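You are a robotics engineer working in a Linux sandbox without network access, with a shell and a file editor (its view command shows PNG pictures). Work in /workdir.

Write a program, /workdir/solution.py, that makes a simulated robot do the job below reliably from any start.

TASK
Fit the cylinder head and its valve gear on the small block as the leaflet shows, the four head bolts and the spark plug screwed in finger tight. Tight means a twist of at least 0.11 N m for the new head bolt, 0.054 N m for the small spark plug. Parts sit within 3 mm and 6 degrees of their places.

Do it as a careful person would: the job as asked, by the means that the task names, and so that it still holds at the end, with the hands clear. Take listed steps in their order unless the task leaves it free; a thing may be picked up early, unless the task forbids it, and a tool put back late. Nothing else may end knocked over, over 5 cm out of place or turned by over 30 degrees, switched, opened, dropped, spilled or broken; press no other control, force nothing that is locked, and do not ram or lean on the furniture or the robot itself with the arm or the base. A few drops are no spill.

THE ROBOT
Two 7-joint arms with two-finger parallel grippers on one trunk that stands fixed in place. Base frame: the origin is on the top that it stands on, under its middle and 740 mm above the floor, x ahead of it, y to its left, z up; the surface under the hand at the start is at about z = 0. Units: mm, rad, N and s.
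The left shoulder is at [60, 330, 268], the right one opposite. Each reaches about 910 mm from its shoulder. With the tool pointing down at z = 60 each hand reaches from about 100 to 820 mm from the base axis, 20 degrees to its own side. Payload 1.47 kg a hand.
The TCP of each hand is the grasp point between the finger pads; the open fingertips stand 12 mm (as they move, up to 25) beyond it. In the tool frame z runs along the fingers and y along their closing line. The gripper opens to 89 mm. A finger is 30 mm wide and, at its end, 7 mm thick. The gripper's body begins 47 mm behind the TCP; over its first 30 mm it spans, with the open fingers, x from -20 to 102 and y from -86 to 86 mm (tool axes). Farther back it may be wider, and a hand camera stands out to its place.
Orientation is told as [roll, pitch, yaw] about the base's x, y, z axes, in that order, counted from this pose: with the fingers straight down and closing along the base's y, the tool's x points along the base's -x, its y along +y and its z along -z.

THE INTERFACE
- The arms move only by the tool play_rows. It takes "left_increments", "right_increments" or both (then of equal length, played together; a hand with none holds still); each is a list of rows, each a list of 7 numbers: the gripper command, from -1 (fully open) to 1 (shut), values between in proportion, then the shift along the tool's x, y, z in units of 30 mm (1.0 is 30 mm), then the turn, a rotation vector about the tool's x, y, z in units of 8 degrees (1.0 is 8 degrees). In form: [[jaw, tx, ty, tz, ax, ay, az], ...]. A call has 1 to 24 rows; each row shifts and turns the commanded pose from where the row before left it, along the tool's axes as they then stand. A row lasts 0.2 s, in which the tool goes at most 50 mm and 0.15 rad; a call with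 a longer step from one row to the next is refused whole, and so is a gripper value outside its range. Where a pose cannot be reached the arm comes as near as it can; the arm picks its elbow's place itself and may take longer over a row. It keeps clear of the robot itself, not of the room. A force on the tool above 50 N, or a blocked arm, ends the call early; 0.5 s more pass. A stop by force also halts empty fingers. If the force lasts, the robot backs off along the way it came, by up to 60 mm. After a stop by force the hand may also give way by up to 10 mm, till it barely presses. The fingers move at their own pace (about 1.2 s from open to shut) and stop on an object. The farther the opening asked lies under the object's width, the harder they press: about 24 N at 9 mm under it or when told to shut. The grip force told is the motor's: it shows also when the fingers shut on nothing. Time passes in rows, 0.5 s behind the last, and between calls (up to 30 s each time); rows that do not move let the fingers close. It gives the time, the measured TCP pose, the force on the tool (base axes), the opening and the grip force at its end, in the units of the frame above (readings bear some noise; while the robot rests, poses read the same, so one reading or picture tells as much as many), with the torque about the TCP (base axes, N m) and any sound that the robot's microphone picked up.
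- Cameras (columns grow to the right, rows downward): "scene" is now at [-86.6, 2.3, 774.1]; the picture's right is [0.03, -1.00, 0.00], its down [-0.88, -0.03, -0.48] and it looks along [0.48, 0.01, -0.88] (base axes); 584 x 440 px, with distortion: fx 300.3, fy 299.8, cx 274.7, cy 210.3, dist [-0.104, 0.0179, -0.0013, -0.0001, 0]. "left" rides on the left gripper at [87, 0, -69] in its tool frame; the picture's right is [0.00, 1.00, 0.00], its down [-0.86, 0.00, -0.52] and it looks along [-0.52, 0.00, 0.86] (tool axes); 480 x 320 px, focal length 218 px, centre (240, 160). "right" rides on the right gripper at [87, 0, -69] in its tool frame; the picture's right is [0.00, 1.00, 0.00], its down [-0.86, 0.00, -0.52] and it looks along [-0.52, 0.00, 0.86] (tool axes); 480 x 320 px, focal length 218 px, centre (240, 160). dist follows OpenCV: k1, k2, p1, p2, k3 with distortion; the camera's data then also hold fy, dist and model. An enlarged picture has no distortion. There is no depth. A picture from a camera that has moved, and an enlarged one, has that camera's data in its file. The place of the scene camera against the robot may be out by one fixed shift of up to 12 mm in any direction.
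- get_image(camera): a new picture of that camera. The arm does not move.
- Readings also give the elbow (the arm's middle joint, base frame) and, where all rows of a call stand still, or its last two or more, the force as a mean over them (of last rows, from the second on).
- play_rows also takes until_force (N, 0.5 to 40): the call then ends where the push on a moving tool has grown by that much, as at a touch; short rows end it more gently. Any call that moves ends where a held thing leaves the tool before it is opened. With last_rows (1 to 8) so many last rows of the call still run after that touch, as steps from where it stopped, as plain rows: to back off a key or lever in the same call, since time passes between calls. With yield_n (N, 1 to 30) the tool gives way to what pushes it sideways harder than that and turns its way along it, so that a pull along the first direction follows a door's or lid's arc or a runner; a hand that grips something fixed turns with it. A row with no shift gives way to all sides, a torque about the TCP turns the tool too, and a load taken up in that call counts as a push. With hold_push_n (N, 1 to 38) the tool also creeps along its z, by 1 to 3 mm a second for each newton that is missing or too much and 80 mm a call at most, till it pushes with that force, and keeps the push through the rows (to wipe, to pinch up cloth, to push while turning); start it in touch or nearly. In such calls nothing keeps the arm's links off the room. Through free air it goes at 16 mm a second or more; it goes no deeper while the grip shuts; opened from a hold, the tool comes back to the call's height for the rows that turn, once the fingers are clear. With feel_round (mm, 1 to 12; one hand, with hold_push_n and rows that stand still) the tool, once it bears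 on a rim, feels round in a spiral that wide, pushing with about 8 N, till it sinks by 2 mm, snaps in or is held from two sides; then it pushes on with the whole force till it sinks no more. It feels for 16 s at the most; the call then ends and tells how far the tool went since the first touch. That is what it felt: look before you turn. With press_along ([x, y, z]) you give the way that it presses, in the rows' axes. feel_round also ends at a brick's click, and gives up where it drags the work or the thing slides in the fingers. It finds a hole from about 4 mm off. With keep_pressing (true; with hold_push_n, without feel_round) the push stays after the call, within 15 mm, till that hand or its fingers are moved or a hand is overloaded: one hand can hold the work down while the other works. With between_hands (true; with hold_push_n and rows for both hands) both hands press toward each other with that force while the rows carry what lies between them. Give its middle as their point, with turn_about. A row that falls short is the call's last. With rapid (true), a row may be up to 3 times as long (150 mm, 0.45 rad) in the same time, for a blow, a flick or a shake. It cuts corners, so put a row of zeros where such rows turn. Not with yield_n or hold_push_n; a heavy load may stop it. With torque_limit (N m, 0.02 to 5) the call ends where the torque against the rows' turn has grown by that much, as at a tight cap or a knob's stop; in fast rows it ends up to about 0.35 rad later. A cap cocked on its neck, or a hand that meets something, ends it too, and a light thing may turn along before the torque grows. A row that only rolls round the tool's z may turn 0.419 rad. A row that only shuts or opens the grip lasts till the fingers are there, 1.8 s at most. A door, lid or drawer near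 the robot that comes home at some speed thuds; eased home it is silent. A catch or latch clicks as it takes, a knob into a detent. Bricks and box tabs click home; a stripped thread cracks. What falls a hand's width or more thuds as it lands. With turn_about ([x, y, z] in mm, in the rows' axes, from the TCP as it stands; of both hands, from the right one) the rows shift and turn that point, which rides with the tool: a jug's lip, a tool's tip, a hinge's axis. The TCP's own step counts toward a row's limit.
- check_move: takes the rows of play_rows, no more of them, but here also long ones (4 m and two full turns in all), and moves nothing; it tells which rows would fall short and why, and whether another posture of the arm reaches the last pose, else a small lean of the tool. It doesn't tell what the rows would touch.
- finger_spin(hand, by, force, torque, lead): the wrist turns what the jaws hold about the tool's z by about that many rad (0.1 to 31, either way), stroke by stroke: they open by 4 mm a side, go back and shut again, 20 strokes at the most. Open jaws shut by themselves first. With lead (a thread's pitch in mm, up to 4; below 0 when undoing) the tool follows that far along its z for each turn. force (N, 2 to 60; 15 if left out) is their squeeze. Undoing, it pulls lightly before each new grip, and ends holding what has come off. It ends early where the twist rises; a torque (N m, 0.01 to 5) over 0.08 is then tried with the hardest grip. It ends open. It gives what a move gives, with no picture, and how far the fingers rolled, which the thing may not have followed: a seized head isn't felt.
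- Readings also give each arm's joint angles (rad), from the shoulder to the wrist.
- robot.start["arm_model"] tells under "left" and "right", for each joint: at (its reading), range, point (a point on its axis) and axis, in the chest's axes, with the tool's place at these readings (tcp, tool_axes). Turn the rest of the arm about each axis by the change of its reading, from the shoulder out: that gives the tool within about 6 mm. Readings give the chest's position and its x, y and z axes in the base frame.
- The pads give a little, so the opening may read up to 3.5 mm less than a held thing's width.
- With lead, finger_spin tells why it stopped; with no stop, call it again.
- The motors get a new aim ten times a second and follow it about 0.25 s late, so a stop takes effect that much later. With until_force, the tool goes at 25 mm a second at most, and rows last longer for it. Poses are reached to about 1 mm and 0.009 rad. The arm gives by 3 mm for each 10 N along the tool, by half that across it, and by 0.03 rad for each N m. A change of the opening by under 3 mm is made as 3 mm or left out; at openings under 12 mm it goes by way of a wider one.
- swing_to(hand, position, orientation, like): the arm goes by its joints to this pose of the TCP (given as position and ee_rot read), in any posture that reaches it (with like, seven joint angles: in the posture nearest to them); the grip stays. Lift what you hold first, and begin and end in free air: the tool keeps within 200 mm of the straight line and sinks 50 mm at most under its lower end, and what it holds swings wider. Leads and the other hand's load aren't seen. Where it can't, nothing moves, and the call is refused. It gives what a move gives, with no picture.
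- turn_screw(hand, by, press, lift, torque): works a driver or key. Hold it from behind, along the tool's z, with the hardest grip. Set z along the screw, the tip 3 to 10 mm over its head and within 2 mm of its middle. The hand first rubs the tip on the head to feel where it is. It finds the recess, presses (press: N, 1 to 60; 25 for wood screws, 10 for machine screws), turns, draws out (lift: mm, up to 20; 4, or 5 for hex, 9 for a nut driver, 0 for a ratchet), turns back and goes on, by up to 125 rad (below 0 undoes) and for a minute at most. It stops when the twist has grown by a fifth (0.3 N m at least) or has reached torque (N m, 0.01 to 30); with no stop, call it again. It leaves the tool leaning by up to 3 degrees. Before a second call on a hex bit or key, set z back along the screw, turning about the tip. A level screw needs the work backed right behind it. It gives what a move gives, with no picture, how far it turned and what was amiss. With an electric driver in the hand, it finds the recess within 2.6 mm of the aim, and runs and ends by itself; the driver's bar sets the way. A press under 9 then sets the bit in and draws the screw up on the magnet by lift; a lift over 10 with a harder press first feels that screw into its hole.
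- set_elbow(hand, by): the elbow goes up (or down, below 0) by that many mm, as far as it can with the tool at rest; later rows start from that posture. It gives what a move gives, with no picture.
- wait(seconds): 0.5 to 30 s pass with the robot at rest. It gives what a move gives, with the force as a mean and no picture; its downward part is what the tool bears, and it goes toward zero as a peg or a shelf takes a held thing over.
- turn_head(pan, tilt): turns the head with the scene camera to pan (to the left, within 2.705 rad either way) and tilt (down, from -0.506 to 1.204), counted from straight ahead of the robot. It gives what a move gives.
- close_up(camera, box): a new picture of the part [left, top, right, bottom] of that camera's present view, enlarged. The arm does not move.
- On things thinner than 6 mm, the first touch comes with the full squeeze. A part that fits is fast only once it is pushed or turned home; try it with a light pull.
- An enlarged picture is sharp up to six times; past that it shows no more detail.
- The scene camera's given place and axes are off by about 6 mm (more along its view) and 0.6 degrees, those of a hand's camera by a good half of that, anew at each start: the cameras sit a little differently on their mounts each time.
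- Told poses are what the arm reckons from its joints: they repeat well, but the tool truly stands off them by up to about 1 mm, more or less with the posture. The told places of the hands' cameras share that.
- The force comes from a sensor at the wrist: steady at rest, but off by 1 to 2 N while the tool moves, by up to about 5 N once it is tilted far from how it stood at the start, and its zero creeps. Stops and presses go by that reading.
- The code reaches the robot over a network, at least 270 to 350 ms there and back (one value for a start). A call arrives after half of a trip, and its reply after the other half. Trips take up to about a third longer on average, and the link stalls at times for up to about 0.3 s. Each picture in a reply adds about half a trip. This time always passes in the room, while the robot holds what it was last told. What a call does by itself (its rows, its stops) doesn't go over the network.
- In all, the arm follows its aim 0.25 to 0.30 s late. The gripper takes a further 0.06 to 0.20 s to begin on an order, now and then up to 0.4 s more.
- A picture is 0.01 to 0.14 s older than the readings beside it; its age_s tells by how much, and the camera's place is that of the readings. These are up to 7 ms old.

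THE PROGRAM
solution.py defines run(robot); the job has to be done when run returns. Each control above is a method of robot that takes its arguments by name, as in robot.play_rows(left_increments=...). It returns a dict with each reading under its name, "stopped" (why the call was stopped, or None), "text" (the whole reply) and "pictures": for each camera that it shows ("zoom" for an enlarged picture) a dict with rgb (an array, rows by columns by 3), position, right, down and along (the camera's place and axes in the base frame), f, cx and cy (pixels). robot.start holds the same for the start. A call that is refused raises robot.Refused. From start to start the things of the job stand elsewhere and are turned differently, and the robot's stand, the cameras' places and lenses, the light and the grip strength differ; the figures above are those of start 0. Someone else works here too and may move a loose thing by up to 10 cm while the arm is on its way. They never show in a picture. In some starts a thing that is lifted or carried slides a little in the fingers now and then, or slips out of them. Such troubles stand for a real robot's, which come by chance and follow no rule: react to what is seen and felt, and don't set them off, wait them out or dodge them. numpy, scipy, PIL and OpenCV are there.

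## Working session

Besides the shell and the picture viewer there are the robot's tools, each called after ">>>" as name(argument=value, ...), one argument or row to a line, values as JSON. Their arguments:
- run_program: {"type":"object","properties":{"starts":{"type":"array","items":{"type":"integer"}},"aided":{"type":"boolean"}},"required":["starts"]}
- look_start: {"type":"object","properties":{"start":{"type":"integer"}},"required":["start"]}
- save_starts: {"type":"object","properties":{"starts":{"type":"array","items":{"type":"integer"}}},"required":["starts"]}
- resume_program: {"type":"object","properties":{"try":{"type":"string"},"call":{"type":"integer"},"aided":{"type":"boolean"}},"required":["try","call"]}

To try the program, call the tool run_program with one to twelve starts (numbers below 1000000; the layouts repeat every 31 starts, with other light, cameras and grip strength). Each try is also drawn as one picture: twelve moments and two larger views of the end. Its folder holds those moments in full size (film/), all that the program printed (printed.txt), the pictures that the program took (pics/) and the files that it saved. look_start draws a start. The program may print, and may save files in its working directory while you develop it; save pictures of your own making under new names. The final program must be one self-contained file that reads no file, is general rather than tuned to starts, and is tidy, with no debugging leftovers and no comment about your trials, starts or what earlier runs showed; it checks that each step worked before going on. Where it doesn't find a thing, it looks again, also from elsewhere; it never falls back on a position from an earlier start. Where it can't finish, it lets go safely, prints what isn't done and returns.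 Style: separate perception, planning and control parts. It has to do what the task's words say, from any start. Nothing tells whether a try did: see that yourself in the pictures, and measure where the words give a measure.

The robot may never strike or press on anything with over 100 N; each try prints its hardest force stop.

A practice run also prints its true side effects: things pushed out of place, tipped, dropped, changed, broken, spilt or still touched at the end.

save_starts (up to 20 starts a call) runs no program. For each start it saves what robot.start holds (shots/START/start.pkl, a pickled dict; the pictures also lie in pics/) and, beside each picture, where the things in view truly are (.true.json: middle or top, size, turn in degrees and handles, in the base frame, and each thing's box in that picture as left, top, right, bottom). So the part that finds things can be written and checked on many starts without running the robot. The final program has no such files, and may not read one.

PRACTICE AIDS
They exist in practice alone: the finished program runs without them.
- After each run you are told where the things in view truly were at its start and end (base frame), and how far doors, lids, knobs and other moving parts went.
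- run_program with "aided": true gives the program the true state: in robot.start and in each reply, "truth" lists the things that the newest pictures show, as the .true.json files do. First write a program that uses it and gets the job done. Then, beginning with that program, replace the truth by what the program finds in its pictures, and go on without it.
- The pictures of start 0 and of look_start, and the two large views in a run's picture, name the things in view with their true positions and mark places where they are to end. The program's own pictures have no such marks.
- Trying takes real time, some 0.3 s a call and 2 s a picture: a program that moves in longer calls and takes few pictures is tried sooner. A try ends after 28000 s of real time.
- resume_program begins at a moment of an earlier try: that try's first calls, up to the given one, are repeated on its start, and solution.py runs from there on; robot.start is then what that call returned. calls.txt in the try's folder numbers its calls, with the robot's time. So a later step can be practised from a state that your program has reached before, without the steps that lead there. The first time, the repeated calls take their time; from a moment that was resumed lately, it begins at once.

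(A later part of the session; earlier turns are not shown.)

```bash
cd /workdir; cat src/d1_plan.py src/d2_routes.py
```

```text
# ----------------------------------------------------------------------------------------------
# Planning: the leaflet's steps, and how a part is taken and where it is put
# ----------------------------------------------------------------------------------------------

@dataclass
class Thread:
    length: float           # how far the part is screwed in from where it is set down
    torque: float           # N m to screw it in with
    tips: float             # the height on the part of the fingertips that turn it
    pitch: float = 1.25


@dataclass(eq=False)
class Step:
    """One picture of the leaflet."""
    kind: Kind
    base: Kind              # the part that the seats are counted from
    places: list            # of its seats
    z: float
    entry: float            # how far above its seat the part is clear of all that guides it
    rim: float              # how far above its seat the surface lies that fingertips can land on
    push: float             # N to seat it with
    slack: float = 3.0      # how far above its seat it may be let go
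    play: float = 3.0       # how far beside its seat it may be left
    thread: Thread = None

    def seat(self, scene, place):
        return scene.fitted_ones(self.base)[0].pose @ Pose((*place, self.z))


STEPS = [
    Step(DOWEL, BLOCK, DOWEL_HOLES, DECK - 12, entry=12, rim=12, push=8, slack=2.5),
    Step(GASKET, BLOCK, [(0, 0)], DECK, entry=12, rim=0, push=4),
    Step(HEAD, BLOCK, [(0, 0)], DECK + 2, entry=10, rim=0, push=10),
    Step(SPRING, HEAD, BORES, 12, entry=19, rim=20.3, push=3, slack=2),
    Step(TAPPET, HEAD, BORES, 19.9, entry=15, rim=12.4, push=7),
    Step(CAMSHAFT, HEAD, [(-3, 0)], 45, entry=16, rim=0, push=5, slack=4),
    Step(CAP, HEAD, [(-38, 0), (38, 0)], 46, entry=10, rim=0, push=4, play=1.8),
    Step(WASHER, HEAD, BOLT_HOLES, 60, entry=2, rim=0, push=3, slack=4, play=1.8),
    Step(BOLT, HEAD, BOLT_HOLES, -2, entry=65, rim=65, push=4, thread=Thread(8, 0.2, 79.8)),
    Step(PLUG, HEAD, [PLUG_HOLE], 12.2, entry=8, rim=8, push=4, thread=Thread(4.2, 0.1, 56.5)),
]


@dataclass
class Hold:
    """A place at which a kind of part can be taken."""
    point: tuple            # the middle of what lies between the pads
    bite: float             # how far the fingertips go past it; below 0, how far they stop short of it
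    width: int
    shift: float            # how far it may lie from the middle of the pads
    yaws: tuple = tuple(range(0, 360, 15))
    cost: float = 0.0


HOLDS = {
    DOWEL: [Hold((0, 0, 18.5), 4.5, 10, 11)],
    GASKET: [Hold((0, y, 1), 4, 23, 4, (0, 180)) for y in (-32.6, 32.6)],
    HEAD: [Hold((0, 0, 26.5), 4.5, 30, 10, (0, 180))],
    SPRING: [Hold((0, 0, 19), 2.2, 17, 10)],
    TAPPET: [Hold((0, 0, 14), 2, 22, 10)],
    CAMSHAFT: [Hold((-52, 0, 0), -12, 6, 0, (90, 270)), Hold((-52, 0, 0), -14.5, 6, 0, (90, 270), cost=12)],
    CAP: [Hold((0, 0, 8.5), 5, 56, 9, (0, 180)), Hold((0, 0, 8.5), 5, 18, 9, (90, 270))],
    WASHER: [Hold((0, 0, 1.2), 2.2, 18, 10, (0, 180)), Hold((0, 0, 1.8), 1.3, 18, 10, cost=25)],
    BOLT: [Hold((0, 0, 81), 4, 14, 8, tuple(range(30, 360, 60)))],
    PLUG: [Hold((0, 0, 57), 7, 11, 8)],
}
LEANS = (0, -12, 12, -24, 24, -35, 35, -45, 45)
STEEPEST_LEAN = 48


@dataclass(eq=False)
class Transfer:
    """A way to move a part: to its seat, with a turn that its shape leaves free, or else to a spot on the bench."""
    side: str
    part: Part
    hold: Hold
    lean: float
    grasp: Pose = None      # the tool in the part's frame
    opening: int = 0        # while the fingers come down
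    turn: Pose = None
    spot: Pose = None

    @property
    def pick(self):
        return self.part.pose @ self.grasp

    def place(self, step, seat, grasp=None):
        """The tool's pose when the part is down, or when the fingertips land before it is."""
        tool = (self.spot or seat @ self.turn) @ (grasp or self.grasp)
        tips = tool([[x, 0, fingertip(self.hold.width)] for x in (-HALF_FINGER, HALF_FINGER)])
        return tool.shifted(max(0, (0 if self.spot else seat.p[2] + step.rim) - tips[:, 2].min()) * Z)


def picks(part, hold, lean):
    """The poses of a tool that leans so much about its closing line at a hold, each with its cost."""
    point, depth = part.pose(hold.point), fingertip(hold.width)
    for yaw in hold.yaws:
        closing = part.pose.R @ heading(yaw + 90)
        down = unit(closing[2] * closing - Z)
        axes = rotation(closing, lean) @ np.transpose([np.cross(closing, down), closing, down])
        if hold.bite < 0:
            yield 0, Pose(point + (hold.bite - depth) * axes[:, 2], axes)
            continue
        for shift in {share * hold.shift for share in (-1, -0.5, 0, 0.5, 1)}:
            lost = HALF_FINGER * abs(axes[2, 0]) + shift * axes[2, 0]
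            if lost < 1.1 * hold.bite:
                tips = point + (lost - hold.bite) * Z - shift * axes[:, 0]
                yield (shift / 4) ** 2 + 15 * (lost / hold.bite) ** 2, Pose(tips - depth * axes[:, 2], axes)


def seat_turns(kind):
    """The turns that a part may be seated with, each with its cost. A rolled camshaft has to be taken again."""
    if kind is CAMSHAFT:
        return [(100 * (roll != 0) + 2.5 * abs(roll), Pose(R=rotation(X, roll))) for roll in range(-180, 180, 5)]
    return [(0, Pose.level((0, 0, 0), yaw)) for yaw in np.arange(0, 360, kind.period or 15)]


def strain(side, tool):
    """How awkward a pose is for an arm; infinite where it is out of reach or the robot is in its own way."""
    wrist = tool(-200 * Z) - 200 * Z
    radius, twist = apart(wrist, SHOULDER[side]), abs(wrist_twist(side, tool))
    heights = (30, 130, 250, 370, 430)
    spare = min(radius - np.interp(wrist[2], heights, (172, 150, 130, 110, 110)),
                np.interp(wrist[2], heights, (722, 715, 680, 620, 570)) - radius)
    by_other, by_mast = apart(wrist, SHOULDER[OTHER_SIDE[side]]), off_segment(MAST, SHOULDER[side], wrist)
    if spare < 0 or twist > 170 or tool.tilt > STEEPEST_LEAN or by_other < 155 or by_mast < 95:
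        return np.inf
    excesses = ((50 - spare) / 7, twist / 90, (twist - 135) / 4, (270 - by_other) / 9, (130 - by_mast) / 4)
    return sum(max(0, excess) ** 2 for excess in excesses)


def crowding(scene, tool, width, besides):
    """The cost of how near the hand comes to other things, the fingers and the rest of it taken apart."""
    points = hand_points(width)
    room = scene.clearance(tool(points), besides)
    cost = 0.0
    for part, wanted in ((points[:, 2] > -22, 5), (points[:, 2] <= -22, 18)):
        least = room[part].min()
        cost += 30 * max(0, 1 - least / wanted) ** 2 + 60 * max(0, 1 - least) + np.maximum(wanted - room[part], 0).mean()
    return cost


def cheapest(*stages):
    """The chain of choices of least total cost. Each stage gives the (cost, choice) pairs that can follow a choice."""
    queue, serial = [(0.0, 0, 0, None)], 0
    while queue:
        cost, _, depth, choice = heappop(queue)
        if depth == len(stages):
            return choice
        for extra, option in stages[depth](choice):
            if np.isfinite(extra):
                serial += 1
                heappush(queue, (cost + extra, serial, depth + 1, option))
    return None


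class Planner:
    """Finds the easiest way to bring one of some parts to a seat, or to where it is easier to take."""

    def __init__(self, scene, step, seat, parts, sides, shunned, stopovers):
        self.scene, self.step, self.seat, self.parts = scene, step, seat, parts
        self.sides = sides          # the cost of using each arm
        self.shunned = shunned      # arms and poses that did not work
        self.stopover_cost = np.inf if step.kind.stand or stopovers > 1 else 100 + 300 * stopovers
        self.turns, self.end_costs = seat_turns(step.kind), {}

    def best(self):
        return cheapest(self._holds, self._picks, self._openings, self._aims, self._ends, self._room_at_end)

    def _reach(self, side, tool):
        return strain(side, tool) + sum(
            15 + 150 * max(0, 1 - np.linalg.norm(other.turn_to(tool)) / 40)
            for other_side, other in self.shunned if other_side == side and np.linalg.norm(other.p - tool.p) < 45)

    @cached_property
    def _spots(self):
        """Open places on the bench, with a cost for being tight or far from the middle."""
        places = np.array([(x, y, 0) for x in range(220, 481, 20) for y in range(-340, 341, 20)], float)
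        room = self.scene.open_ground(places) - self.step.kind.radius
        costs = np.where(room > 10, np.maximum(0, 80 - room) / 2 + np.maximum(0, abs(places[:, 1]) - 120) / 8, np.inf)
        spots = []
        for index in np.argsort(costs):
            if len(spots) < 5 and all(apart(places[index], place) > 90 for _, place in spots):
                spots.append((costs[index], places[index]))
        return spots

    def _holds(self, _):
        for side, part, hold, lean in product(self.sides, self.parts, HOLDS[self.step.kind], LEANS):
            yield self.sides[side] + hold.cost + 14 * (lean != 0) + (lean / 8) ** 2, Transfer(side, part, hold, lean)

    def _picks(self, way):
        for cost, tool in picks(way.part, way.hold, way.lean):
            cost += self._reach(way.side, tool)
            for spare in (12, 7):
                yield cost + 12 - spare, replace(way, grasp=way.part.pose.inverse() @ tool, opening=way.hold.width + spare)

    def _openings(self, way):
        through_bore = [way.part] if way.part.kind is GASKET else []
        yield crowding(self.scene, way.pick, way.opening, through_bore), way

    def _aims(self, way):
        """To the seat, or to one of the spots."""
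        yield 0, way
        if np.isfinite(self.stopover_cost):
            for cost, place in self._spots:
                yield self.stopover_cost + cost, replace(way, spot=Pose(place))

    def _ends(self, way):
        if way.spot:
            ends = [(0, replace(way, spot=way.spot.turned(Z, yaw))) for yaw in range(0, 360, 45)]
        else:
            ends = [(cost, replace(way, turn=turn)) for cost, turn in self.turns]
        for cost, end in ends:
            tool = end.place(self.step, self.seat)
            yield cost + self._reach(way.side, tool) + (tool.tilt / 8) ** 2, end

    def _room_at_end(self, way):
        tool = way.place(self.step, self.seat).shifted(2 * Z)
        key = (*tool.p.round(1), *tool.R[:, :2].ravel().round(2), way.hold.width)
        if key not in self.end_costs:
            self.end_costs[key] = crowding(self.scene, tool, way.hold.width + 6, self.parts)
        yield self.end_costs[key], way


def screw_grasp(scene, step, part, sides):
    """The arm and the tool's pose with which a screw that stands in its hole is best turned."""
    hold = HOLDS[part.kind][0]
    tools = [Pose.tool(part.pose.p + (step.thread.tips + fingertip(hold.width)) * Z, part.pose.yaw + yaw) for yaw in hold.yaws]
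    return cheapest(lambda _: ((sides[side] + strain(side, tool), (side, tool)) for side in sides for tool in tools),
                    lambda choice: [(crowding(scene, choice[1], hold.width + 8, [part]), choice)])


# ----------------------------------------------------------------------------------------------
# Planning: routes and viewpoints
# ----------------------------------------------------------------------------------------------

def bulk(width, held):
    """Points all over the hand and what it holds, in the tool's frame."""
    points = hand_points(round(width))
    if held is None:
        return points
    return np.vstack([points] + [held.pose(solid.surface(10)) for solid in held.kind.solids])


def depth_in_rack(part):
    return max(0.0, part.kind.stand - part.corners[:, 2].min()) if part.on_stand else 0.0


def free_height(scene, tool, points, margin):
    """The lowest height, from the tool's own up, at which these points of it have room."""
    for rise in range(0, 320, 10):
        if scene.clearance(tool(points) + rise * Z).min() > margin:
            break
    return tool.p[2] + rise


def sweep(side, start, twist, goal):
    """Poses from start to goal in even steps round the shoulder, which never wind the wrist up."""
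    def polar(tool, turn):
        azimuth = bearing(tool.p - SHOULDER[side])
        lean = rotation(Z, -azimuth) @ Pose.tool(tool.p, tool.yaw).turn_to(tool)
        return np.array([azimuth, turn, apart(tool.p, SHOULDER[side]), tool.p[2], *lean])

    first, last = polar(start, twist), polar(goal, wrist_twist(side, goal))
    change = last - first
    length = np.linalg.norm([np.radians(change[0]) * max(first[2], last[2]), change[2], change[3]])
    count = int(np.ceil(max(1, length / 38, (abs(change[0] + change[1]) + np.linalg.norm(change[4:])) / 8)))
    poses = []
    for azimuth, turn, radius, z, *lean in first + np.linspace(0, 1, count + 1)[:, None] * change:
        upright = Pose.tool(SHOULDER[side] + radius * heading(azimuth) + z * Z, azimuth + turn + 180)
        poses.append(upright.turned(rotation(Z, azimuth) @ lean, 1))
    return poses


def route(scene, side, start, twist, goal, points):
    """Poses that lead from start to goal over all that stands between, and no higher than needed."""
    poses = sweep(side, start, twist, goal)
    floor = min(105, 40 + apart(start.p, goal.p) / 2)
    needed = [free_height(scene, tool.shifted(max(0, floor - tool(points)[:, 2].min()) * Z), points, 14) for tool in poses]
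    needed = ndimage.maximum_filter1d(np.where(needed > np.array([tool.p[2] for tool in poses]) + 1, needed, 0), 3)
    heights = np.maximum(needed, [tool.p[2] for tool in poses])
    heights = np.minimum(np.maximum.accumulate(heights), np.maximum.accumulate(heights[::-1])[::-1])
    path = [Pose((*tool.p[:2], z), tool.R) for tool, z in zip(poses, heights)] + [goal]
    return [tool for before, tool in zip([start] + path, path)
            if np.linalg.norm(tool.p - before.p) + np.linalg.norm(before.turn_to(tool)) > 0.3]


def transfer_routes(scene, way, start, twist, place, entry):
    """The poses that lead from start to a transfer's pick, and those that lead from start by there to its place."""
    above = way.pick.shifted((30 + depth_in_rack(way.part)) * Z)
    there = route(scene, way.side, start, twist, above, bulk(way.opening, None))
    laden = bulk(way.hold.width, Part(way.part.kind, way.grasp.inverse()))
    onward = route(scene, way.side, above, wrist_twist(way.side, above), place.shifted((entry + 4) * Z), laden)
    return there + [way.pick], there + onward + [place]


def viewpoint(target, yaw, height, lean):
    """The upright tool whose camera looks at a target from this height, so many degrees off the vertical."""
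    axes = Pose.tool((0, 0, 0), yaw)
    return axes.shifted(target + height * Z + axes(X) * height * np.tan(np.radians(lean)) - axes(HAND_CAMERA.p))


def viewpoints(scene, side, target, yaw, width, height=170, lean=12):
    """Poses in reach and in the clear that show a target, those most like the wish first."""
    options = []
    for turn, rise, slant in product((0, -30, 30, -70, 70, -110, 110, -150, 150, 180), (0, 35, 70, 120), (0, 10, 20)):
        tool = viewpoint(target, yaw + turn, height + rise, lean + slant * np.sign(28 - lean))
        options.append((abs(turn) / 2 + rise / 8 + slant + strain(side, tool) / 2, tool))
    for cost, tool in sorted(options, key=lambda option: option[0]):
        if np.isfinite(cost) and scene.clearance(tool(hand_points(round(width)))).min() > 14:
            if not any(part.hides(target[None] + 2 * Z, tool(HAND_CAMERA.p))[0] for part in scene.parts if part.distance(target) > 3):
                yield tool


def park_pose(side):
    azimuth = 65 * SIDE_SIGN[side]
    return Pose.tool(SHOULDER[side] + 330 * heading(azimuth) + 400 * Z, azimuth + 180)


def survey_poses(side, again):
    """A sweep high over the arm's half of the bench; when it has to look again, from other places."""
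    xs, ys, yaw = ((170, 310, 450, 560), (600, 330, 60), 180) if again else ((220, 400, 580), (480, 150), 180)
    places = [(x, y * SIDE_SIGN[side], 370) for index, y in enumerate(ys) for x in xs[::(-1) ** index]]
    return [tool for tool in (Pose.tool(place, yaw) for place in places) if np.isfinite(strain(side, tool))]


def calibration_viewpoints(scene, side):
    """The choices for views of the deck from two heights at each of three turns of the wrist."""
    deck = scene.block.pose(DECK * Z)
    wishes = ((-90, 170, 17), (-90, 270, 30), (0, 170, 30), (0, 270, 12), (90, 270, 30), (90, 170, 17))
    return [viewpoints(scene, side, deck, plain_yaw(side, deck) + twist, FULL_OPENING, height, lean) for twist, height, lean in wishes]
```

```bash
cd /workdir; cat src/c1_view.py src/c2_fit.py
```

```text
# ----------------------------------------------------------------------------------------------
# Perception: pictures
# ----------------------------------------------------------------------------------------------

@dataclass
class Camera:
    """What is learnt about a hand's camera on this run."""
    mount: Pose = Pose()        # its true place, counted from its told place
    wood: np.ndarray = None     # the bench's hue as it sees it


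class View:
    """An enlarged picture with its pinhole camera, and the hand that may hide some of it."""

    def __init__(self, picture, camera, hand):
        self.rgb, self.f = picture['rgb'], picture['f']
        self.centre = np.array([picture['cx'], picture['cy']]) - 0.5
        self.told = Pose(picture['position'], np.transpose([picture[k] for k in ('right', 'down', 'along')]))
        self.camera, self.hand = camera, hand
        self._fields = {}

    @property
    def eye(self):
        return self.told @ self.camera.mount

    def project(self, points):
        eye = self.eye
        q = (np.asarray(points, float) - eye.p) @ eye.R
        return self.centre + self.f * q[..., :2] / np.maximum(q[..., 2:], 1.0)

    def scale(self, point):
        """Pixels per mm at a point."""
        eye = self.eye
        return self.f / max(1.0, float((point - eye.p) @ eye.R[:, 2]))

    def inside(self, pixels, margin=2.0):
        height, width = self.rgb.shape[:2]
        return ((pixels >= margin) & (pixels <= [width - 1 - margin, height - 1 - margin])).all(-1)

    def shows(self, point, radius=0.0):
        """Whether the ball round a point lies in the picture; with a radius below 0, whether it touches it."""
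        return bool(self.inside(self.project(point), radius * self.scale(point)))

    def sample(self, image, pixels):
        pixels = np.asarray(pixels, np.float32)
        return cv2.remap(image, pixels[..., 0], pixels[..., 1], cv2.INTER_LINEAR, borderMode=cv2.BORDER_REPLICATE)

    def smooth(self, blur):
        return cv2.GaussianBlur(self.rgb.astype(np.float32), (0, 0), blur)

    def colours(self):
        """Logarithmic brightness, and the hue as red against blue and as red and blue against green."""
        red, green, blue = cv2.split(np.log(self.smooth(1.2) + 6))
        return (red + green + blue) / 3, cv2.merge([red - blue, (red + blue) / 2 - green])

    def material(self, name):
        """The pixels that have a material's colour."""
        if name not in self._fields:
            light, hue = self.colours()
            warm, purple = cv2.split(hue - self.camera.wood.astype(np.float32))
            bench = (np.hypot(warm / 0.17, purple / 0.03) < 1) & (light > 3.4)
            rack = (warm > -0.08) & (warm < 0.45) & (purple > 0.025)
            plate = (warm < -0.48) & (light > 3)
            self._fields.update(
                {'any': np.ones_like(bench), 'not bare': ~(bench | plate)}, ground=bench | rack | plate, plate=plate,
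                steel=(warm < -0.15) & (warm > -0.56) & (purple > 0),
                blue=(warm < -0.7) & (purple > 0.09),
                orange=warm > 0.25,
                brass=(purple < -0.06) & (warm > -0.25) & (light > 4.5))
        return self._fields[name]

    def edge_field(self, blur):
        """Per pixel the doubled direction of the colour's slope, of length near 1 on a clear edge."""
        blur = max(1.0, round(2 * blur) / 2)
        if blur not in self._fields:
            image = self.smooth(blur)
            gx, gy = cv2.Sobel(image, -1, 1, 0, scale=blur / 8), cv2.Sobel(image, -1, 0, 1, scale=blur / 8)
            xx, yy, xy = (gx * gx).sum(2), (gy * gy).sum(2), (gx * gy).sum(2)
            weight = xx + yy + (0.035 * (image.mean(2) + 25)) ** 2
            self._fields[blur] = cv2.merge([(xx - yy) / weight, 2 * xy / weight]).astype(np.float16)
        return self._fields[blur].astype(np.float32)


def bench_hue(views):
    """The commonest hue of the well lit pixels."""
    hues = np.vstack([hue[::4, ::4][light[::4, ::4] > 3.8] for light, hue in (view.colours() for view in views)])
    common = np.median(hues, 0)
    for radius in (0.2, 0.1, 0.08):
        common = np.median(hues[np.linalg.norm(hues - common, axis=1) < radius], 0)
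    return common


class Grid:
    """Square cells over a rectangle of the bench; arrays on it are indexed [y, x]."""

    def __init__(self, low, high, pitch):
        self.low, self.pitch = np.array(low[:2], float), pitch
        self.shape = tuple(int(count) for count in np.ceil((np.array(high[:2]) - self.low) / pitch)[::-1])

    def cells(self, points):
        return (np.asarray(points)[..., :2] - self.low) / self.pitch

    def place(self, cells):
        return self.low + self.pitch * np.asarray(cells, float)

    def read(self, array, points):
        column, row = np.moveaxis(np.clip(self.cells(points).round().astype(int), 0, np.array(self.shape[::-1]) - 1), -1, 0)
        return array[row, column]

    def fill(self, array, points, value):
        """Paints the convex hull of the points."""
        hull = cv2.convexHull((16 * self.cells(points)).round().astype(np.int32))
        return cv2.fillConvexPoly(array, hull, float(value), shift=4)

    def flatten(self, view, image, z):
        """An image of a view as it lies on the plane at height z; 0 where the view does not reach."""
        eye = view.eye
        lens = np.array([[view.f, 0, view.centre[0]], [0, view.f, view.centre[1]], [0, 0, 1]])
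        plane = np.transpose([self.pitch * X, self.pitch * Y, [*self.low, z] - eye.p])
        return cv2.warpPerspective(image.astype(np.float32), lens @ eye.R.T @ plane, self.shape[::-1],
                                   flags=cv2.INTER_LINEAR | cv2.WARP_INVERSE_MAP)


# ----------------------------------------------------------------------------------------------
# Perception: fitting a part's model to the edges in pictures
# ----------------------------------------------------------------------------------------------

def visible_edges(part, view, others):
    """The part's edge points that the view shows, with their pixels and their normals in the picture.

    Last comes the number of points that a wider picture from the same place would show.
    """
    eye = view.eye.p
    points, tangents = part.outline(eye)
    for other in (part, view.hand, *others):
        aside = np.linalg.norm(np.cross(other.middle - eye, unit(part.middle - eye)))
        if aside < other.kind.radius + part.kind.radius:
            clear = ~other.hides(points, eye)
            points, tangents = points[clear], tangents[clear]
    pixels = view.project(points)
    seen = view.inside(pixels)
    along = unit(view.project(points[seen] + 0.1 * tangents[seen]) - pixels[seen])
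    return points[seen], pixels[seen], along @ [[0, 1], [-1, 0]], len(points)


def share_in_sight(part, view, others):
    """How much of what a part shows to the camera is in the picture and not behind other things."""
    points, _ = part.outline(view.eye.p)
    return len(visible_edges(part, view, others)[0]) / max(1, np.count_nonzero(~part.hides(points, view.eye.p)))


def agreement(part, views, others=(), shifts=np.zeros((1, 3)), blur=0.4):
    """For each shift of the part, how well the pictures' edges run along the model's: about 0 to 1."""
    total, count, least = np.zeros(len(shifts)), 0, 12
    for view in views:
        points, pixels, normals, unhidden = visible_edges(part, view, others)
        if len(points):
            doubled = np.stack([normals[:, 0] ** 2 - normals[:, 1] ** 2, 2 * normals[:, 0] * normals[:, 1]], 1)
            found = view.sample(view.edge_field(blur * view.scale(part.middle)), view.project(points + shifts[:, None]))
            total, count, least = total + (found * doubled).sum((1, 2)), count + len(points), max(least, 0.8 * unhidden)
    return total / max(count, least)


def align(part, views, others, reach, turns=(0,)):
    """The best of the level shifts within reach and of these turns, with its agreement."""
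    pitch = max(0.7, reach / 12)
    steps = pitch * np.arange(-int(reach / pitch), int(reach / pitch) + 1)
    shifts = np.array([[x, y, 0] for x in steps for y in steps if np.hypot(x, y) <= reach])
    results = []
    for turn in turns:
        turned = part.pose.turned(Z, turn, part.middle)
        scores = agreement(Part(part.kind, turned), views, others, shifts, 0.8 * pitch)
        results.append((scores.max(), Part(part.kind, turned.shifted(shifts[scores.argmax()]))))
    return max(results, key=lambda result: result[0])


@dataclass
class Matches:
    """Model points, in the part's own frame, and the edges found for them in one view."""
    view: View
    points: np.ndarray
    pixels: np.ndarray
    normals: np.ndarray
    weights: np.ndarray

    def misses(self, pose):
        """By how many mm each model point misses its edge, weighted."""
        return ((self.view.project(pose(self.points)) - self.pixels) * self.normals).sum(1) * self.weights


def match_edges(part, view, others, reach):
    """Looks across each visible model edge, as far as `reach`, for the clearest step in colour."""
    points, pixels, normals, _ = visible_edges(part, view, others)
    if not len(points):
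        return None
    scale = view.scale(part.middle)
    span = max(2.5, reach * scale)
    offsets = np.linspace(-span, span, 21)
    pitch = offsets[1] - offsets[0]
    profiles = view.sample(view.smooth(max(0.8, span / 6)), pixels[:, None] + offsets[:, None] * normals[:, None])
    slopes = np.linalg.norm(np.gradient(profiles, axis=1), axis=2) / (profiles.mean((1, 2)) + 25)[:, None]
    rows, best = np.arange(len(points)), (slopes * (1 - 0.6 * (offsets / span) ** 2)).argmax(1).clip(1, 19)
    before, peak, after = (slopes[rows, best + step] for step in (-1, 0, 1))
    between = np.clip((after - before) / np.maximum(2 * (2 * peak - before - after), 1e-6), -1, 1)
    found = pixels + (offsets[best] + between * pitch)[:, None] * normals
    strength = peak / pitch * max(1.0, span / 6)
    weights = strength / np.hypot(strength, 0.04) * (peak >= 0.97 * np.maximum(before, after)) * view.inside(found)
    return Matches(view, part.pose.inverse()(points), found, normals, weights / scale)


def moved(pose, about, freedoms, amounts):
    """The pose after so many steps of each freedom; a freedom is a shift and a turn about a point."""
    twist = np.asarray(amounts) @ freedoms
    return pose.turned(twist[3:], 1, about).shifted(twist[:3])


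def freedoms_of(shifts=(), turns=()):
    """Ways to move, each as long as the move that is to be expected along it."""
    return np.array([[*shift, 0, 0, 0] for shift in shifts] + [[0, 0, 0, *turn] for turn in turns], float)


def refine(part, views, others, freedoms, reaches=(1.6, 1.0, 0.6), about=None):
    """Moves the part along its freedoms until its edges lie on those in the views."""
    start, about, amounts = part.pose, part.middle if about is None else about, np.zeros(len(freedoms))
    for reach in reaches:
        matches = [found for found in (match_edges(part, view, others, reach) for view in views) if found]

        def misses(trial):
            pose = moved(start, about, freedoms, trial)
            return np.concatenate([found.misses(pose) for found in matches] + [0.3 * trial])

        amounts = least_squares(misses, amounts, loss='cauchy', f_scale=reach / 4, max_nfev=12).x
        part = Part(part.kind, moved(start, about, freedoms, amounts))
    return part


def best_views(views, part, count=3):
    """The views of a part from the few places that look down on it most steeply."""
    showing = [view for view in views if view.inside(view.project(part.outline(view.eye.p)[0])).mean() > 0.1]
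    slants = [round(1 - unit(view.eye.p - part.middle)[2], 3) for view in showing]
    return [view for view, slant in zip(showing, slants) if slant in sorted(set(slants))[:count]]


def locate(part, views, others=(), reach=6.0, turn=6.0, height_play=0.0, tip_play=0.0):
    """Finds a part near where it is thought to be. Gives the agreement and the part as found."""
    half = np.ptp(part.corners[:, :2], axis=0).max() / 2
    count = int(np.ceil(turn / np.degrees(1.8 / half))) if part.period else 0
    _, part = align(part, views, others, reach, turn / max(count, 1) * np.arange(-count, count + 1))
    turns = [6 * Z, tip_play * np.cross(Z, part.pose.R[:, 0])] if part.period else []
    freedoms = freedoms_of([3 * X, 3 * Y, height_play * Z], turns)
    part = refine(part, views, others, freedoms, ((4, 3) if height_play > 8 else ()) + (1.6, 1.0, 0.6))
    return float(agreement(part, views, others)[0]), part


def read_roll(shaft, views, others):
    """The camshaft's pose, rolled about its axis to where the views show its lobes."""
    rolls = np.arange(-180, 180, 2.5)
    scores = np.zeros(len(rolls))
    for view in views:
        seen = refine(shaft, [view], others, freedoms_of([X, Y]))
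        for index, roll in enumerate(rolls):
            for kind in LOBES:
                scores[index] += agreement(Part(kind, seen.pose @ Pose(R=rotation(X, roll))), [view], [seen, *others], blur=0.25)[0]
    return shaft.pose @ Pose(R=rotation(X, rolls[ndimage.gaussian_filter1d(scores, 1.5, mode='wrap').argmax()]))


def roll_of(pose):
    """By how much a level shaft's lobes are turned from pointing up."""
    return bearing([pose.R[2, 2], pose.R[2, 1]])
```

```bash
cd /workdir; cat src/c3_search.py src/c4_scene.py dev/x_log.py dev/data.py
```

```text
# ----------------------------------------------------------------------------------------------
# Perception: searching the bench
# ----------------------------------------------------------------------------------------------

BENCH = Grid((-40, -800), (760, 800), 2.0)


def blanked(view, parts):
    """1 where a view shows none of these parts, else 0. Things may stand on the block's plate."""
    free = np.ones(view.rgb.shape[:2], np.uint8)
    for part in parts:
        if view.shows(part.middle, -part.kind.radius):
            for solid in part.kind.solids:
                if solid is not PLATE:
                    pixels = view.project(part.pose(solid.corners))
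                    cv2.fillConvexPoly(free, cv2.convexHull(pixels.round().astype(np.int32)), 0)
    return cv2.erode(free, np.ones((5, 5)))


def material_map(views, material, z, known=()):
    """The share of the views that see a material at each cell of the plane at height z."""
    sums = np.zeros((*BENCH.shape, 2), np.float32)
    for view in views:
        free = blanked(view, known)
        sums += BENCH.flatten(view, cv2.merge([free, free * view.material(material)]), z)
    return sums[..., 1] / np.maximum(sums[..., 0], 0.5)


def signed_distance(mask):
    """For each cell of the bench the mm to the mask; below 0 inside it."""
    outside, inside = (cv2.distanceTransform(side.astype(np.uint8), cv2.DIST_L2, 5) for side in (~mask, mask))
    return BENCH.pitch * np.clip(outside - inside, -500, 500)


def find_clutter(views):
    """Where the bench ends, or bears something wider than any part: the leaflet, a bottle, the robot."""
    labels, _ = ndimage.label(material_map(views, 'ground', 0) > 0.2)
    taken = labels != 1 + np.bincount(labels.ravel())[1:].argmax()
    core = (signed_distance(taken) < -54) | (signed_distance(labels == 0) < -30) & (material_map(views, 'any', 0) < 0.5)
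    clutter = (taken & (signed_distance(core) < 80)).astype(np.uint8)
    for centre, radius in ROBOT_FEET:
        BENCH.fill(clutter, ring(centre, radius)[:, 0], 1)
    return clutter > 0


def likely_places(part, views, known, clutter, count):
    """The part, shifted and turned to where a patch of its colour has its size and shape."""
    solids = [part.pose(solid.corners) for solid in part.kind.solids]
    corners = np.vstack(solids)[:, :2]
    share = material_map(views, part.kind.material, solids[0][:, 2].max(), known)
    half = BENCH.pitch * np.ceil(np.hypot(*corners.T).max() / BENCH.pitch + 4)
    stamp = Grid([-half] * 2, [half + BENCH.pitch / 2] * 2, BENCH.pitch)
    rim_weight = 2.5 if part.kind.radius < 50 else 1.2
    yaws, scores = np.arange(0, max(part.period, 1), 10), []
    for yaw in yaws:
        inner = np.zeros(stamp.shape, np.float32)
        for points in solids:
            stamp.fill(inner, points @ rotation(Z, yaw).T, 1)
        rim = cv2.dilate(inner, np.ones((7, 7))) - inner
        scores.append(cv2.filter2D(share ** 2, -1, inner / inner.sum() - rim_weight * rim / rim.sum()))
    best, best_yaw = np.max(scores, 0), yaws[np.argmax(scores, 0)]
    window = 2 * int(np.ptp(corners, axis=0).min() / 2 / BENCH.pitch + 1) + 1
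    peaks = (best == ndimage.maximum_filter(best, window)) & (best > 0.02) & (signed_distance(clutter) > 4)
    rows, columns = np.nonzero(peaks)
    order = np.argsort(-best[rows, columns])[:count]
    return [Part(part.kind, Pose.level([*BENCH.place((column, row)), 0], best_yaw[row, column]) @ part.pose)
            for row, column in zip(rows[order], columns[order])]


def resting(part, known):
    """The part, lifted onto the block's plate where it would else be sunk in it."""
    corners = part.corners
    for block in (other for other in known if other.kind is BLOCK):
        own = block.pose.inverse()(corners)
        sunk = (PLATE.distance(own * [1, 1, 0] + Z) < -0.5) & (own[:, 2] < PLATE.high[2])
        feet = own[:, 2] < own[:, 2].min() + 2
        if sunk[feet].mean() > 0.6:
            return part.moved(Pose((PLATE.high[2] - own[:, 2].min()) * Z))
        if sunk.any():
            return part.moved(Pose((PLATE.high[2] - own[sunk, 2].min()) / 2 * Z))
    return part


def search(kind, views, known, clutter, poses=None, height_play=0.0):
    """The parts of a kind that the views show, apart from those known, each with its agreement, the best first."""
    results = []
    for pose in poses or kind.laid_out:
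        for guess in likely_places(Part(kind, pose), views, known, clutter, kind.count + int(2 + 80 / kind.radius)):
            guess = resting(guess, known)
            near = best_views(views, guess)
            for flip in ((0, 180) if guess.period == 360 else (0,)) if near else ():
                part = Part(kind, guess.pose.turned(Z, flip, guess.middle))
                results.append(locate(part, near, known, 5 + kind.radius / 10, 30 if guess.period == 60 else 8, height_play))
    found = []
    for score, part in sorted(results, key=lambda result: -result[0]):
        if not any(min(other.distance(part.middle), part.distance(other.middle)) < 2 for other in [*known, *(p for _, p in found)]):
            found.append((score, part))
    return found


def calibrate(camera, views, block):
    """Learns the camera's mount from views of the bare deck. Gives the block as this camera then sees it."""
    sightings = [(view, *locate(block, [view], reach=12, turn=2, height_play=12)) for view in views]
    matches = [match_edges(seen, view, (), 0.6) for view, score, seen in sightings if score > 0.7]
    spread = np.array([4, 4, 7, 0.4, 0.4, 0.4, 10, 10, 3])

    def block_pose(values):
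        return Pose.level([block.pose.p[0] + values[6], block.pose.p[1] + values[7], 0], block.pose.yaw + values[8])

    def misses(values):
        camera.mount = Pose(values[:3], rotation(values[3:6], 1))
        return np.concatenate([found.misses(block_pose(values)) for found in matches] + [values / spread])

    values = least_squares(misses, np.zeros(9), loss='soft_l1', f_scale=0.5).x
    if len(matches) >= 3 and np.median(np.abs(misses(values))) < 0.5:
        return Part(BLOCK, block_pose(values))
    camera.mount = Pose()
    return None


# ----------------------------------------------------------------------------------------------
# Perception: what stands where
# ----------------------------------------------------------------------------------------------

LEVELS = np.array([6, 10, 18, 30, 44, 70, 100, 130, 165, 200, 240, 280])
CONVINCING = {CAMSHAFT: 0.25, PLUG: 0.42, DOWEL: 0.45}


def convincing(kind):
    """The least agreement at which a part is taken to be there."""
    return CONVINCING.get(kind, 0.5)


class Scene:
    """The parts as last seen, and the height of whatever else stands on the bench."""

    def __init__(self):
        self.block, self.loose, self.fitted = None, [], []
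        self.absent = []        # parts that a closer look or the fingers did not find where they seemed to be
        self.clutter = np.zeros(BENCH.shape, bool)
        self.relief = np.full((*BENCH.shape, len(LEVELS)), 500, np.float32)     # the mm to what reaches each level

    @property
    def parts(self):
        return [self.block, *self.fitted, *self.loose] if self.block else []

    def besides(self, *parts):
        return [other for other in self.parts if other not in parts]

    def loose_ones(self, kind):
        return [part for part in self.loose if part.kind is kind]

    def fitted_ones(self, kind):
        return [part for part in self.besides(*self.loose) if part.kind is kind]

    def fitted_at(self, kind, place):
        return next((part for part in self.fitted_ones(kind) if apart(part.pose.p, place) < 10), None)

    def bare_washers(self):
        """The fitted washers that no bolt holds yet."""
        return [washer for washer in self.fitted_ones(WASHER) if not self.fitted_at(BOLT, washer.pose.p)]

    def loosen(self, part):
        self.fitted.remove(part)
        self.loose.append(part)

    def missing(self, kind):
        return kind.count - len(self.loose_ones(kind)) - len(self.fitted_ones(kind))

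    def see_block_at(self, pose):
        """Each arm has its own reckoning of the block; what is fitted on it goes along."""
        was = self.block.pose
        for part in (self.block, *self.fitted):
            part.pose = part.pose.turned(Z, pose.yaw - was.yaw, was.p).shifted(pose.p - was.p)

    def find_block(self, views):
        self.clutter = find_clutter(views)
        cameras = {id(view.camera): view.camera for view in views}.values()
        results = [result for camera in cameras for result in search(
            BLOCK, [view for view in views if view.camera is camera], [], self.clutter, height_play=12)]
        score, block = max(results, key=lambda result: result[0], default=(0, None))
        if score > 0.6:
            self.block = Part(BLOCK, Pose.level(block.pose.p * [1, 1, 0], block.pose.yaw))

    def take_stock(self, views):
        """Brings the scene up to date with views of the whole bench."""
        self.clutter = find_clutter(views)
        for part in list(self.loose):
            near = best_views(views, part)
            if near and locate(part, near, self.besides(part))[0] < 0.8 * convincing(part.kind):
                self.loose.remove(part)
        for kind in LOOSE_KINDS:
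            self.find_missing(kind, views)
        self.map_heights(views)

    def find_missing(self, kind, views):
        if self.missing(kind) > 0:
            gone = [part.middle for part in self.absent if part.kind is kind]
            found = [part for score, part in search(kind, views, self.parts, self.clutter)
                     if score > convincing(kind) and all(apart(part.middle, place) > 4 for place in gone)]
            self.loose += found[:self.missing(kind)]
            self._line_up_washers()

    def _line_up_washers(self):
        """Washers on their rail get their x axis along it."""
        washers = [part for part in self.loose_ones(WASHER) if part.on_stand]
        if len(washers) > 1:
            places = np.array([part.pose.p for part in washers])
            along = np.linalg.svd(places - places.mean(0))[2][0]
            for part in washers:
                part.pose = Pose.level(part.pose.p, bearing(along))

    def map_heights(self, views):
        """Racks get the height that goes with their parts; wider things reach up as far as no view sees through."""
        stuff = ndimage.binary_opening(material_map(views, 'not bare', 3, self.parts) > 0.7, np.ones((5, 5)))
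        stuff = ndimage.binary_closing(stuff, np.ones((7, 7)))
        heights = 30.0 * stuff
        places = BENCH.place(np.moveaxis(np.indices(BENCH.shape)[::-1], 0, -1))
        nearest = np.full(BENCH.shape, 30.0)
        for part in (part for part in self.loose if part.on_stand and part.kind is not CAMSHAFT):
            beyond = np.linalg.norm(places - part.middle[:2], axis=-1) - part.kind.radius / 3
            heights[stuff & (beyond < nearest)] = part.kind.stand
            nearest = np.minimum(nearest, beyond)
        foreign = stuff & (material_map(views, 'ground', 3) < 0.3)
        tall = self.clutter | foreign & (signed_distance(signed_distance(foreign) < -16) < 24)
        for below, level in zip(LEVELS[3:], LEVELS[4:]):
            heights[tall] = level
            tall &= material_map(views, 'ground', level) < 0.2
        self.relief = np.dstack([signed_distance(heights > below) for below in (0, *LEVELS[:-1])])

    def clearance(self, points, besides=()):
        """For each point the mm to the nearest thing; below 0 inside it."""
        aside, above = BENCH.read(self.relief, points), points[:, 2:] - LEVELS
        outside = np.hypot(np.maximum(aside, 0), np.maximum(above, 0))
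        room = np.minimum(points[:, 2] + 1.0, np.where(outside > 0, outside, np.maximum(aside, above)).min(1))
        for part in self.besides(*besides):
            near = ((points - part.middle) ** 2).sum(1) < (part.kind.radius + 30) ** 2
            if near.any():
                room[near] = np.minimum(room[near], part.distance(points[near]))
        return room

    def open_ground(self, places):
        """For each place on the bench the mm to the nearest thing that stands on it."""
        return np.min([BENCH.read(self.relief, places)[:, 0]] + [part.distance(places) for part in self.parts], 0)


import pickle as _pk, time as _tm, traceback as _tb, signal as _sg, os as _os, sys as _sys
_T0=_tm.time(); _out=open('log.txt','w'); _bin=open('views.pkl','wb'); _J=[None]; _N=[0,0]; _LIMIT=55*60
np.set_printoptions(precision=2,suppress=True,linewidth=200)
_NAMES={'head':'cylinder head','gasket':'head gasket','camshaft':'short camshaft','cap':'camshaft cap','bolt':'head bolt','plug':'spark plug','washer':'head washer','tappet':'tappet','spring':'valve spring','dowel':'head dowel'}
class _Abort(BaseException): pass
def _alarm(*a): raise _Abort('watchdog')
def _arm_alarm(t):
    try: _sg.signal(_sg.SIGALRM,_alarm); _sg.alarm(t)
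    except ValueError: pass
def _rd(): return _J[0].hands.arms['left'].readings
def _say(s): print(f"{_N[0]:4d} {_rd()['clock']:5.0f} {_tm.time()-_T0:4.0f} {s}",file=_out,flush=True)
def _dp(p): return (p.kind.name,p.pose.p.copy(),p.pose.R.copy())
def _true(p):
    tr=[t for t in _rd().get('truth',[]) if _NAMES.get(p.kind.name,'?') in t['name']]
    if not tr: return ''
    t=min(tr,key=lambda t:np.linalg.norm(t['centre']-p.middle)); d=t['centre']-p.middle
    return f" true{d.round(1)} t{t['tilt']}" if np.linalg.norm(d)<25 else ' true?'
def _wrap(cls,name,after):
    f=getattr(cls,name)
    def g(self,*a,**k):
        r=f(self,*a,**k); after(self,r,*a,**k); return r
    setattr(cls,name,g)
_call0=Arm._call
def _call(self,control,**k):
    if _tm.time()-_T0>_LIMIT: raise _Abort('time limit')
    _arm_alarm(900); r=_call0(self,control,**k); _arm_alarm(500); _N[0]+=1
    t=r['text']; extra=[l for l in t.split('\n') if any(w in l for w in ('sound','out of reach','fall short','felt','first touch','rolled'))]
    if r.get('stopped') or extra: _say(f"   {control} {self.side[0]} {[x for x in k if 'incre' not in x and x not in('hand','by','torque','lead')]} at{self.pose.p.round()} STOP={r.get('stopped')} | {' / '.join(extra)[:260]}")
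    return r
Arm._call=_call
def _pics(self,views,*a,**k):
    J=_J[0]; who=[]; f=_sys._getframe(2)
    while f and len(who)<6: who.append(f.f_code.co_name); f=f.f_back
    who=[w for w in who if w not in('g','pictures_of','<genexpr>','<listcomp>')]
    for v in views:
        _N[1]+=1
        _pk.dump(dict(n=_N[1],call=_N[0],who=who,side=self.side,jpg=cv2.imencode('.jpg',v.rgb,[cv2.IMWRITE_JPEG_QUALITY,96,cv2.IMWRITE_JPEG_SAMPLING_FACTOR,cv2.IMWRITE_JPEG_SAMPLING_FACTOR_444])[1],
            f=v.f,centre=v.centre,told=v.told.__dict__,mount=v.camera.mount.__dict__,wood=v.camera.wood,hand=v.hand.pose.__dict__,width=round(self.width),
            parts=[_dp(p) for p in J.scene.parts],held=J.hands.held and _dp(J.hands.held),truth=_rd().get('truth',[])),_bin)
    _bin.flush()
_wrap(Arm,'pictures',_pics)
def _held(h,what):
    if h.held:
        p=h.held.moved(h.arm.pose); h.arm.pictures_of(p.corners,6)
        _say(f"  {what} #{_N[1]} {p.kind.name} {p.middle.round(1)} w{h.arm.width:.1f} F{np.array(h.arm._reading('force')).round(1)}{_true(p)}")
_rise0=Arm.rise
def _rise(self,by,**k):
    h=_J[0].hands; lifting=_sys._getframe(1).f_code.co_name=='take'
    if lifting: _held(h,'gripped')
    r=_rise0(self,by,**k)
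    if lifting: _held(h,'lifted')
    return r
Arm.rise=_rise
_wrap(Hands,'travel',lambda h,r,goal:_held(h,'entry'))
_wrap(Hands,'lower',lambda h,r,goal,push:_say(f"  lowered left={r:.1f} aside{(h.arm.pose.p-goal.p)[:2].round(1)}"))
_wrap(Hands,'screw_in',lambda h,r,t:_say(f"  screwed {r}"))
_wrap(Eyes,'get_bearings',lambda e,r:_say(f"bearings {[(s,p.p.round(1),round(p.yaw,1)) for s,p in e.hands.blocks.items()]} missing {[(k.name,e.scene.missing(k)) for k in LOOSE_KINDS if e.scene.missing(k)]}"))
_wrap(Eyes,'survey',lambda e,r:_say(f"SURVEY missing {[(k.name,e.scene.missing(k)) for k in LOOSE_KINDS if e.scene.missing(k)]}"))
_wrap(Eyes,'seek',lambda e,r,kind,near:_say(f"SEEK {kind.name} {near.round()} {r} {[p.middle.round() for p in e.scene.loose_ones(kind)]}"))
_wrap(Eyes,'examine',lambda e,r,way:_say(f"  examined #{_N[1]} {way.part.kind.name} {way.part.middle.round(1)}{_true(way.part)}"+(f" roll{roll_of(way.part.pose):.1f}" if way.part.kind is CAMSHAFT else '')))
_wrap(Eyes,'confirm',lambda e,r,part,v:_say(f"  confirmed #{_N[1]} {part.middle.round(1)}{_true(part)}"))
_wrap(Eyes,'look_over',lambda e,r,part:r or _say(f"  NOT SEEN #{_N[1]} {part.kind.name}{_true(part)}"))
def _prep(j,r,step,place,*a):
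    w=r[0]; _say(f"way {step.kind.name} {w.side} lean{w.lean} hold{HOLDS[step.kind].index(w.hold)} tw{wrist_twist(w.side,w.pick):.0f} open{w.opening} g{w.grasp.p.round()} crowd{crowding(j.scene,w.pick,w.opening,[w.part]):.0f}"+(f" SPOT{w.spot.p}" if w.spot else f" seat tilt{w.place(step,step.seat(j.scene,place)).tilt:.0f}"))
_wrap(Job,'prepare',_prep)
def _rev(j,r,step,place,part,meant):
    off=step.seat(j.scene,place).inverse()@part.pose
    _say(f"  placed #{_N[1]} {part.kind.name} off{off.p.round(1)} roll{roll_of(off):.1f}{_true(part)} {'ok' if part in j.scene.fitted else 'AGAIN'}")
_wrap(Job,'review',_rev)
_wrap(Setback,'__init__',lambda s,r,what,tool=None:_say(f"SETBACK {what}"))
_wrap(Job,'__init__',lambda j,r,robot:_J.__setitem__(0,j))
_run=run
def run(robot):
    try: _run(robot); _say('END '+str(_J[0].undone()))
    except BaseException: print(_tb.format_exc()[-900:]); _say('CRASH '+_tb.format_exc()[-1500:])
    _arm_alarm(0)
import sys,pickle,glob,os,importlib.util,time,numpy as np,cv2
sys.path.insert(0,'/workdir/dev')
from mont import mont
def build(tail=None,out='/workdir/dev/S.py'):
    src=''.join(open(f).read() for f in sorted(glob.glob('/workdir/src/*.py')))
    if tail: src+=open(tail).read()
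    open(out,'w').write(src)
if __name__=='__main__':
    build(sys.argv[1] if len(sys.argv)>1 else None,'/workdir/solution.py'); sys.exit()
build()
import S
np.set_printoptions(precision=2,suppress=True,linewidth=160)
def mkviews(d,cams):
    out=[]; H,W=d['rgb'].shape[:2]; R=d['told']['R']
    for r in range(0,H,320):
        for c in range(0,W,480):
            v=S.View(dict(rgb=np.ascontiguousarray(d['rgb'][r:r+320,c:c+480]),f=d['f'],cx=d['centre'][0]+.5-c,cy=d['centre'][1]+.5-r,position=d['told']['p'],right=R[:,0],down=R[:,1],along=R[:,2]),cams[d['side']],S.Part(S.fingers(89),S.Pose(**d['tool'])))
            v.side=d['side']; out.append(v)
    return out
def load(start):
    f=sorted(glob.glob(f'/workdir/runs/01[89]_start{start}/data.pkl'))[-1]; d=pickle.load(open(f,'rb'))
    cams={s:S.Camera() for s in ('left','right')}
    for k in ('views','cal'): d[k]=[v for x in d[k] for v in mkviews(x,cams)]
    for s in cams: cams[s].wood=S.bench_hue([v for v in d['views'] if v.side==s])
    d['cams']=cams; d['dir']=os.path.dirname(f); return d
def bgr(v): return np.ascontiguousarray(v.rgb[:,:,::-1])
def overlay(v,part,others=(),size=300,margin=1.25):
    c=v.project(part.middle); r=part.kind.radius*v.scale(part.middle)*margin; k=size/2/r
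    M=np.array([[k,0,size/2-k*c[0]],[0,k,size/2-k*c[1]]]); im=cv2.warpAffine(bgr(v),M,(size,size),flags=cv2.INTER_CUBIC)
    _,px,_,_=S.visible_edges(part,v,others)
    for p in px@M[:,:2].T+M[:,2]: cv2.circle(im,tuple(int(x) for x in np.round(p*8)),7,(0,255,0),-1,cv2.LINE_AA,3)
    return im
TR={0:(335,-20),1:(335,-20),2:(335,180),3:(335,30),4:(285,-70),5:(235,230),6:(285,130),7:(285,230),8:(335,-20),9:(285,130),10:(335,-220),11:(335,-120)}
NAMES={'head':'cylinder head','gasket':'head gasket','camshaft':'short camshaft','cap':'camshaft cap','bolt':'head bolt','plug':'spark plug','washer':'head washer','tappet':'tappet','spring':'valve spring','dowel':'head dowel'}
def calibrated(s):
    d=load(s); b=S.Part(S.BLOCK,S.Pose.level([*TR[s],0],-90))
    for side,cam in d['cams'].items():
        vs=[v for v in d['cal'] if v.side==side][:6]+[v for v in d['views'] if v.side==side and v.shows(b.pose([0,0,80]),10)]
        r=S.calibrate(cam,vs,b)
        if r is None: print('nocal',s,side); cam.mount=S.Pose()
    d['block']=b; return d
KINDS={k.name:k for k in (S.BLOCK,*S.LOOSE_KINDS)}
def mkpart(t): return S.Part(KINDS[t[0]],S.Pose(t[1],t[2]))
def mkv(d):
    R=d['told']['R']; return S.View(dict(rgb=d['rgb'],f=d['f'],cx=d['centre'][0]+.5,cy=d['centre'][1]+.5,position=d['told']['p'],right=R[:,0],down=R[:,1],along=R[:,2]),S.Camera(S.Pose(**d['mount']),d['wood']),S.Part(S.fingers(d['width']),S.Pose(**d['hand'])))
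def log(run):
    L=pickle.load(open(glob.glob(f'/workdir/runs/{run}*/log.pkl')[0],'rb'))
    for r in L:
        if 'views' in r: r['views']=[mkv(v) for v in r['views']]
        if 'part' in r: r['part']=mkpart(r['part']); r['others']=[mkpart(o) for o in r['others']]
    return L
def views(run):
    f=open(glob.glob(f'/workdir/runs/{run}*/views.pkl')[0],'rb'); out={}
    while True:
        try: d=pickle.load(f)
        except Exception: break
        out[d['n']]=d
    return out
def vw(d):
    v=mkv(dict(d,rgb=cv2.imdecode(d['jpg'],1))); v.parts=[mkpart(p) for p in d['parts']]; v.held=d['held'] and mkpart(d['held']); v.d=d; return v
```

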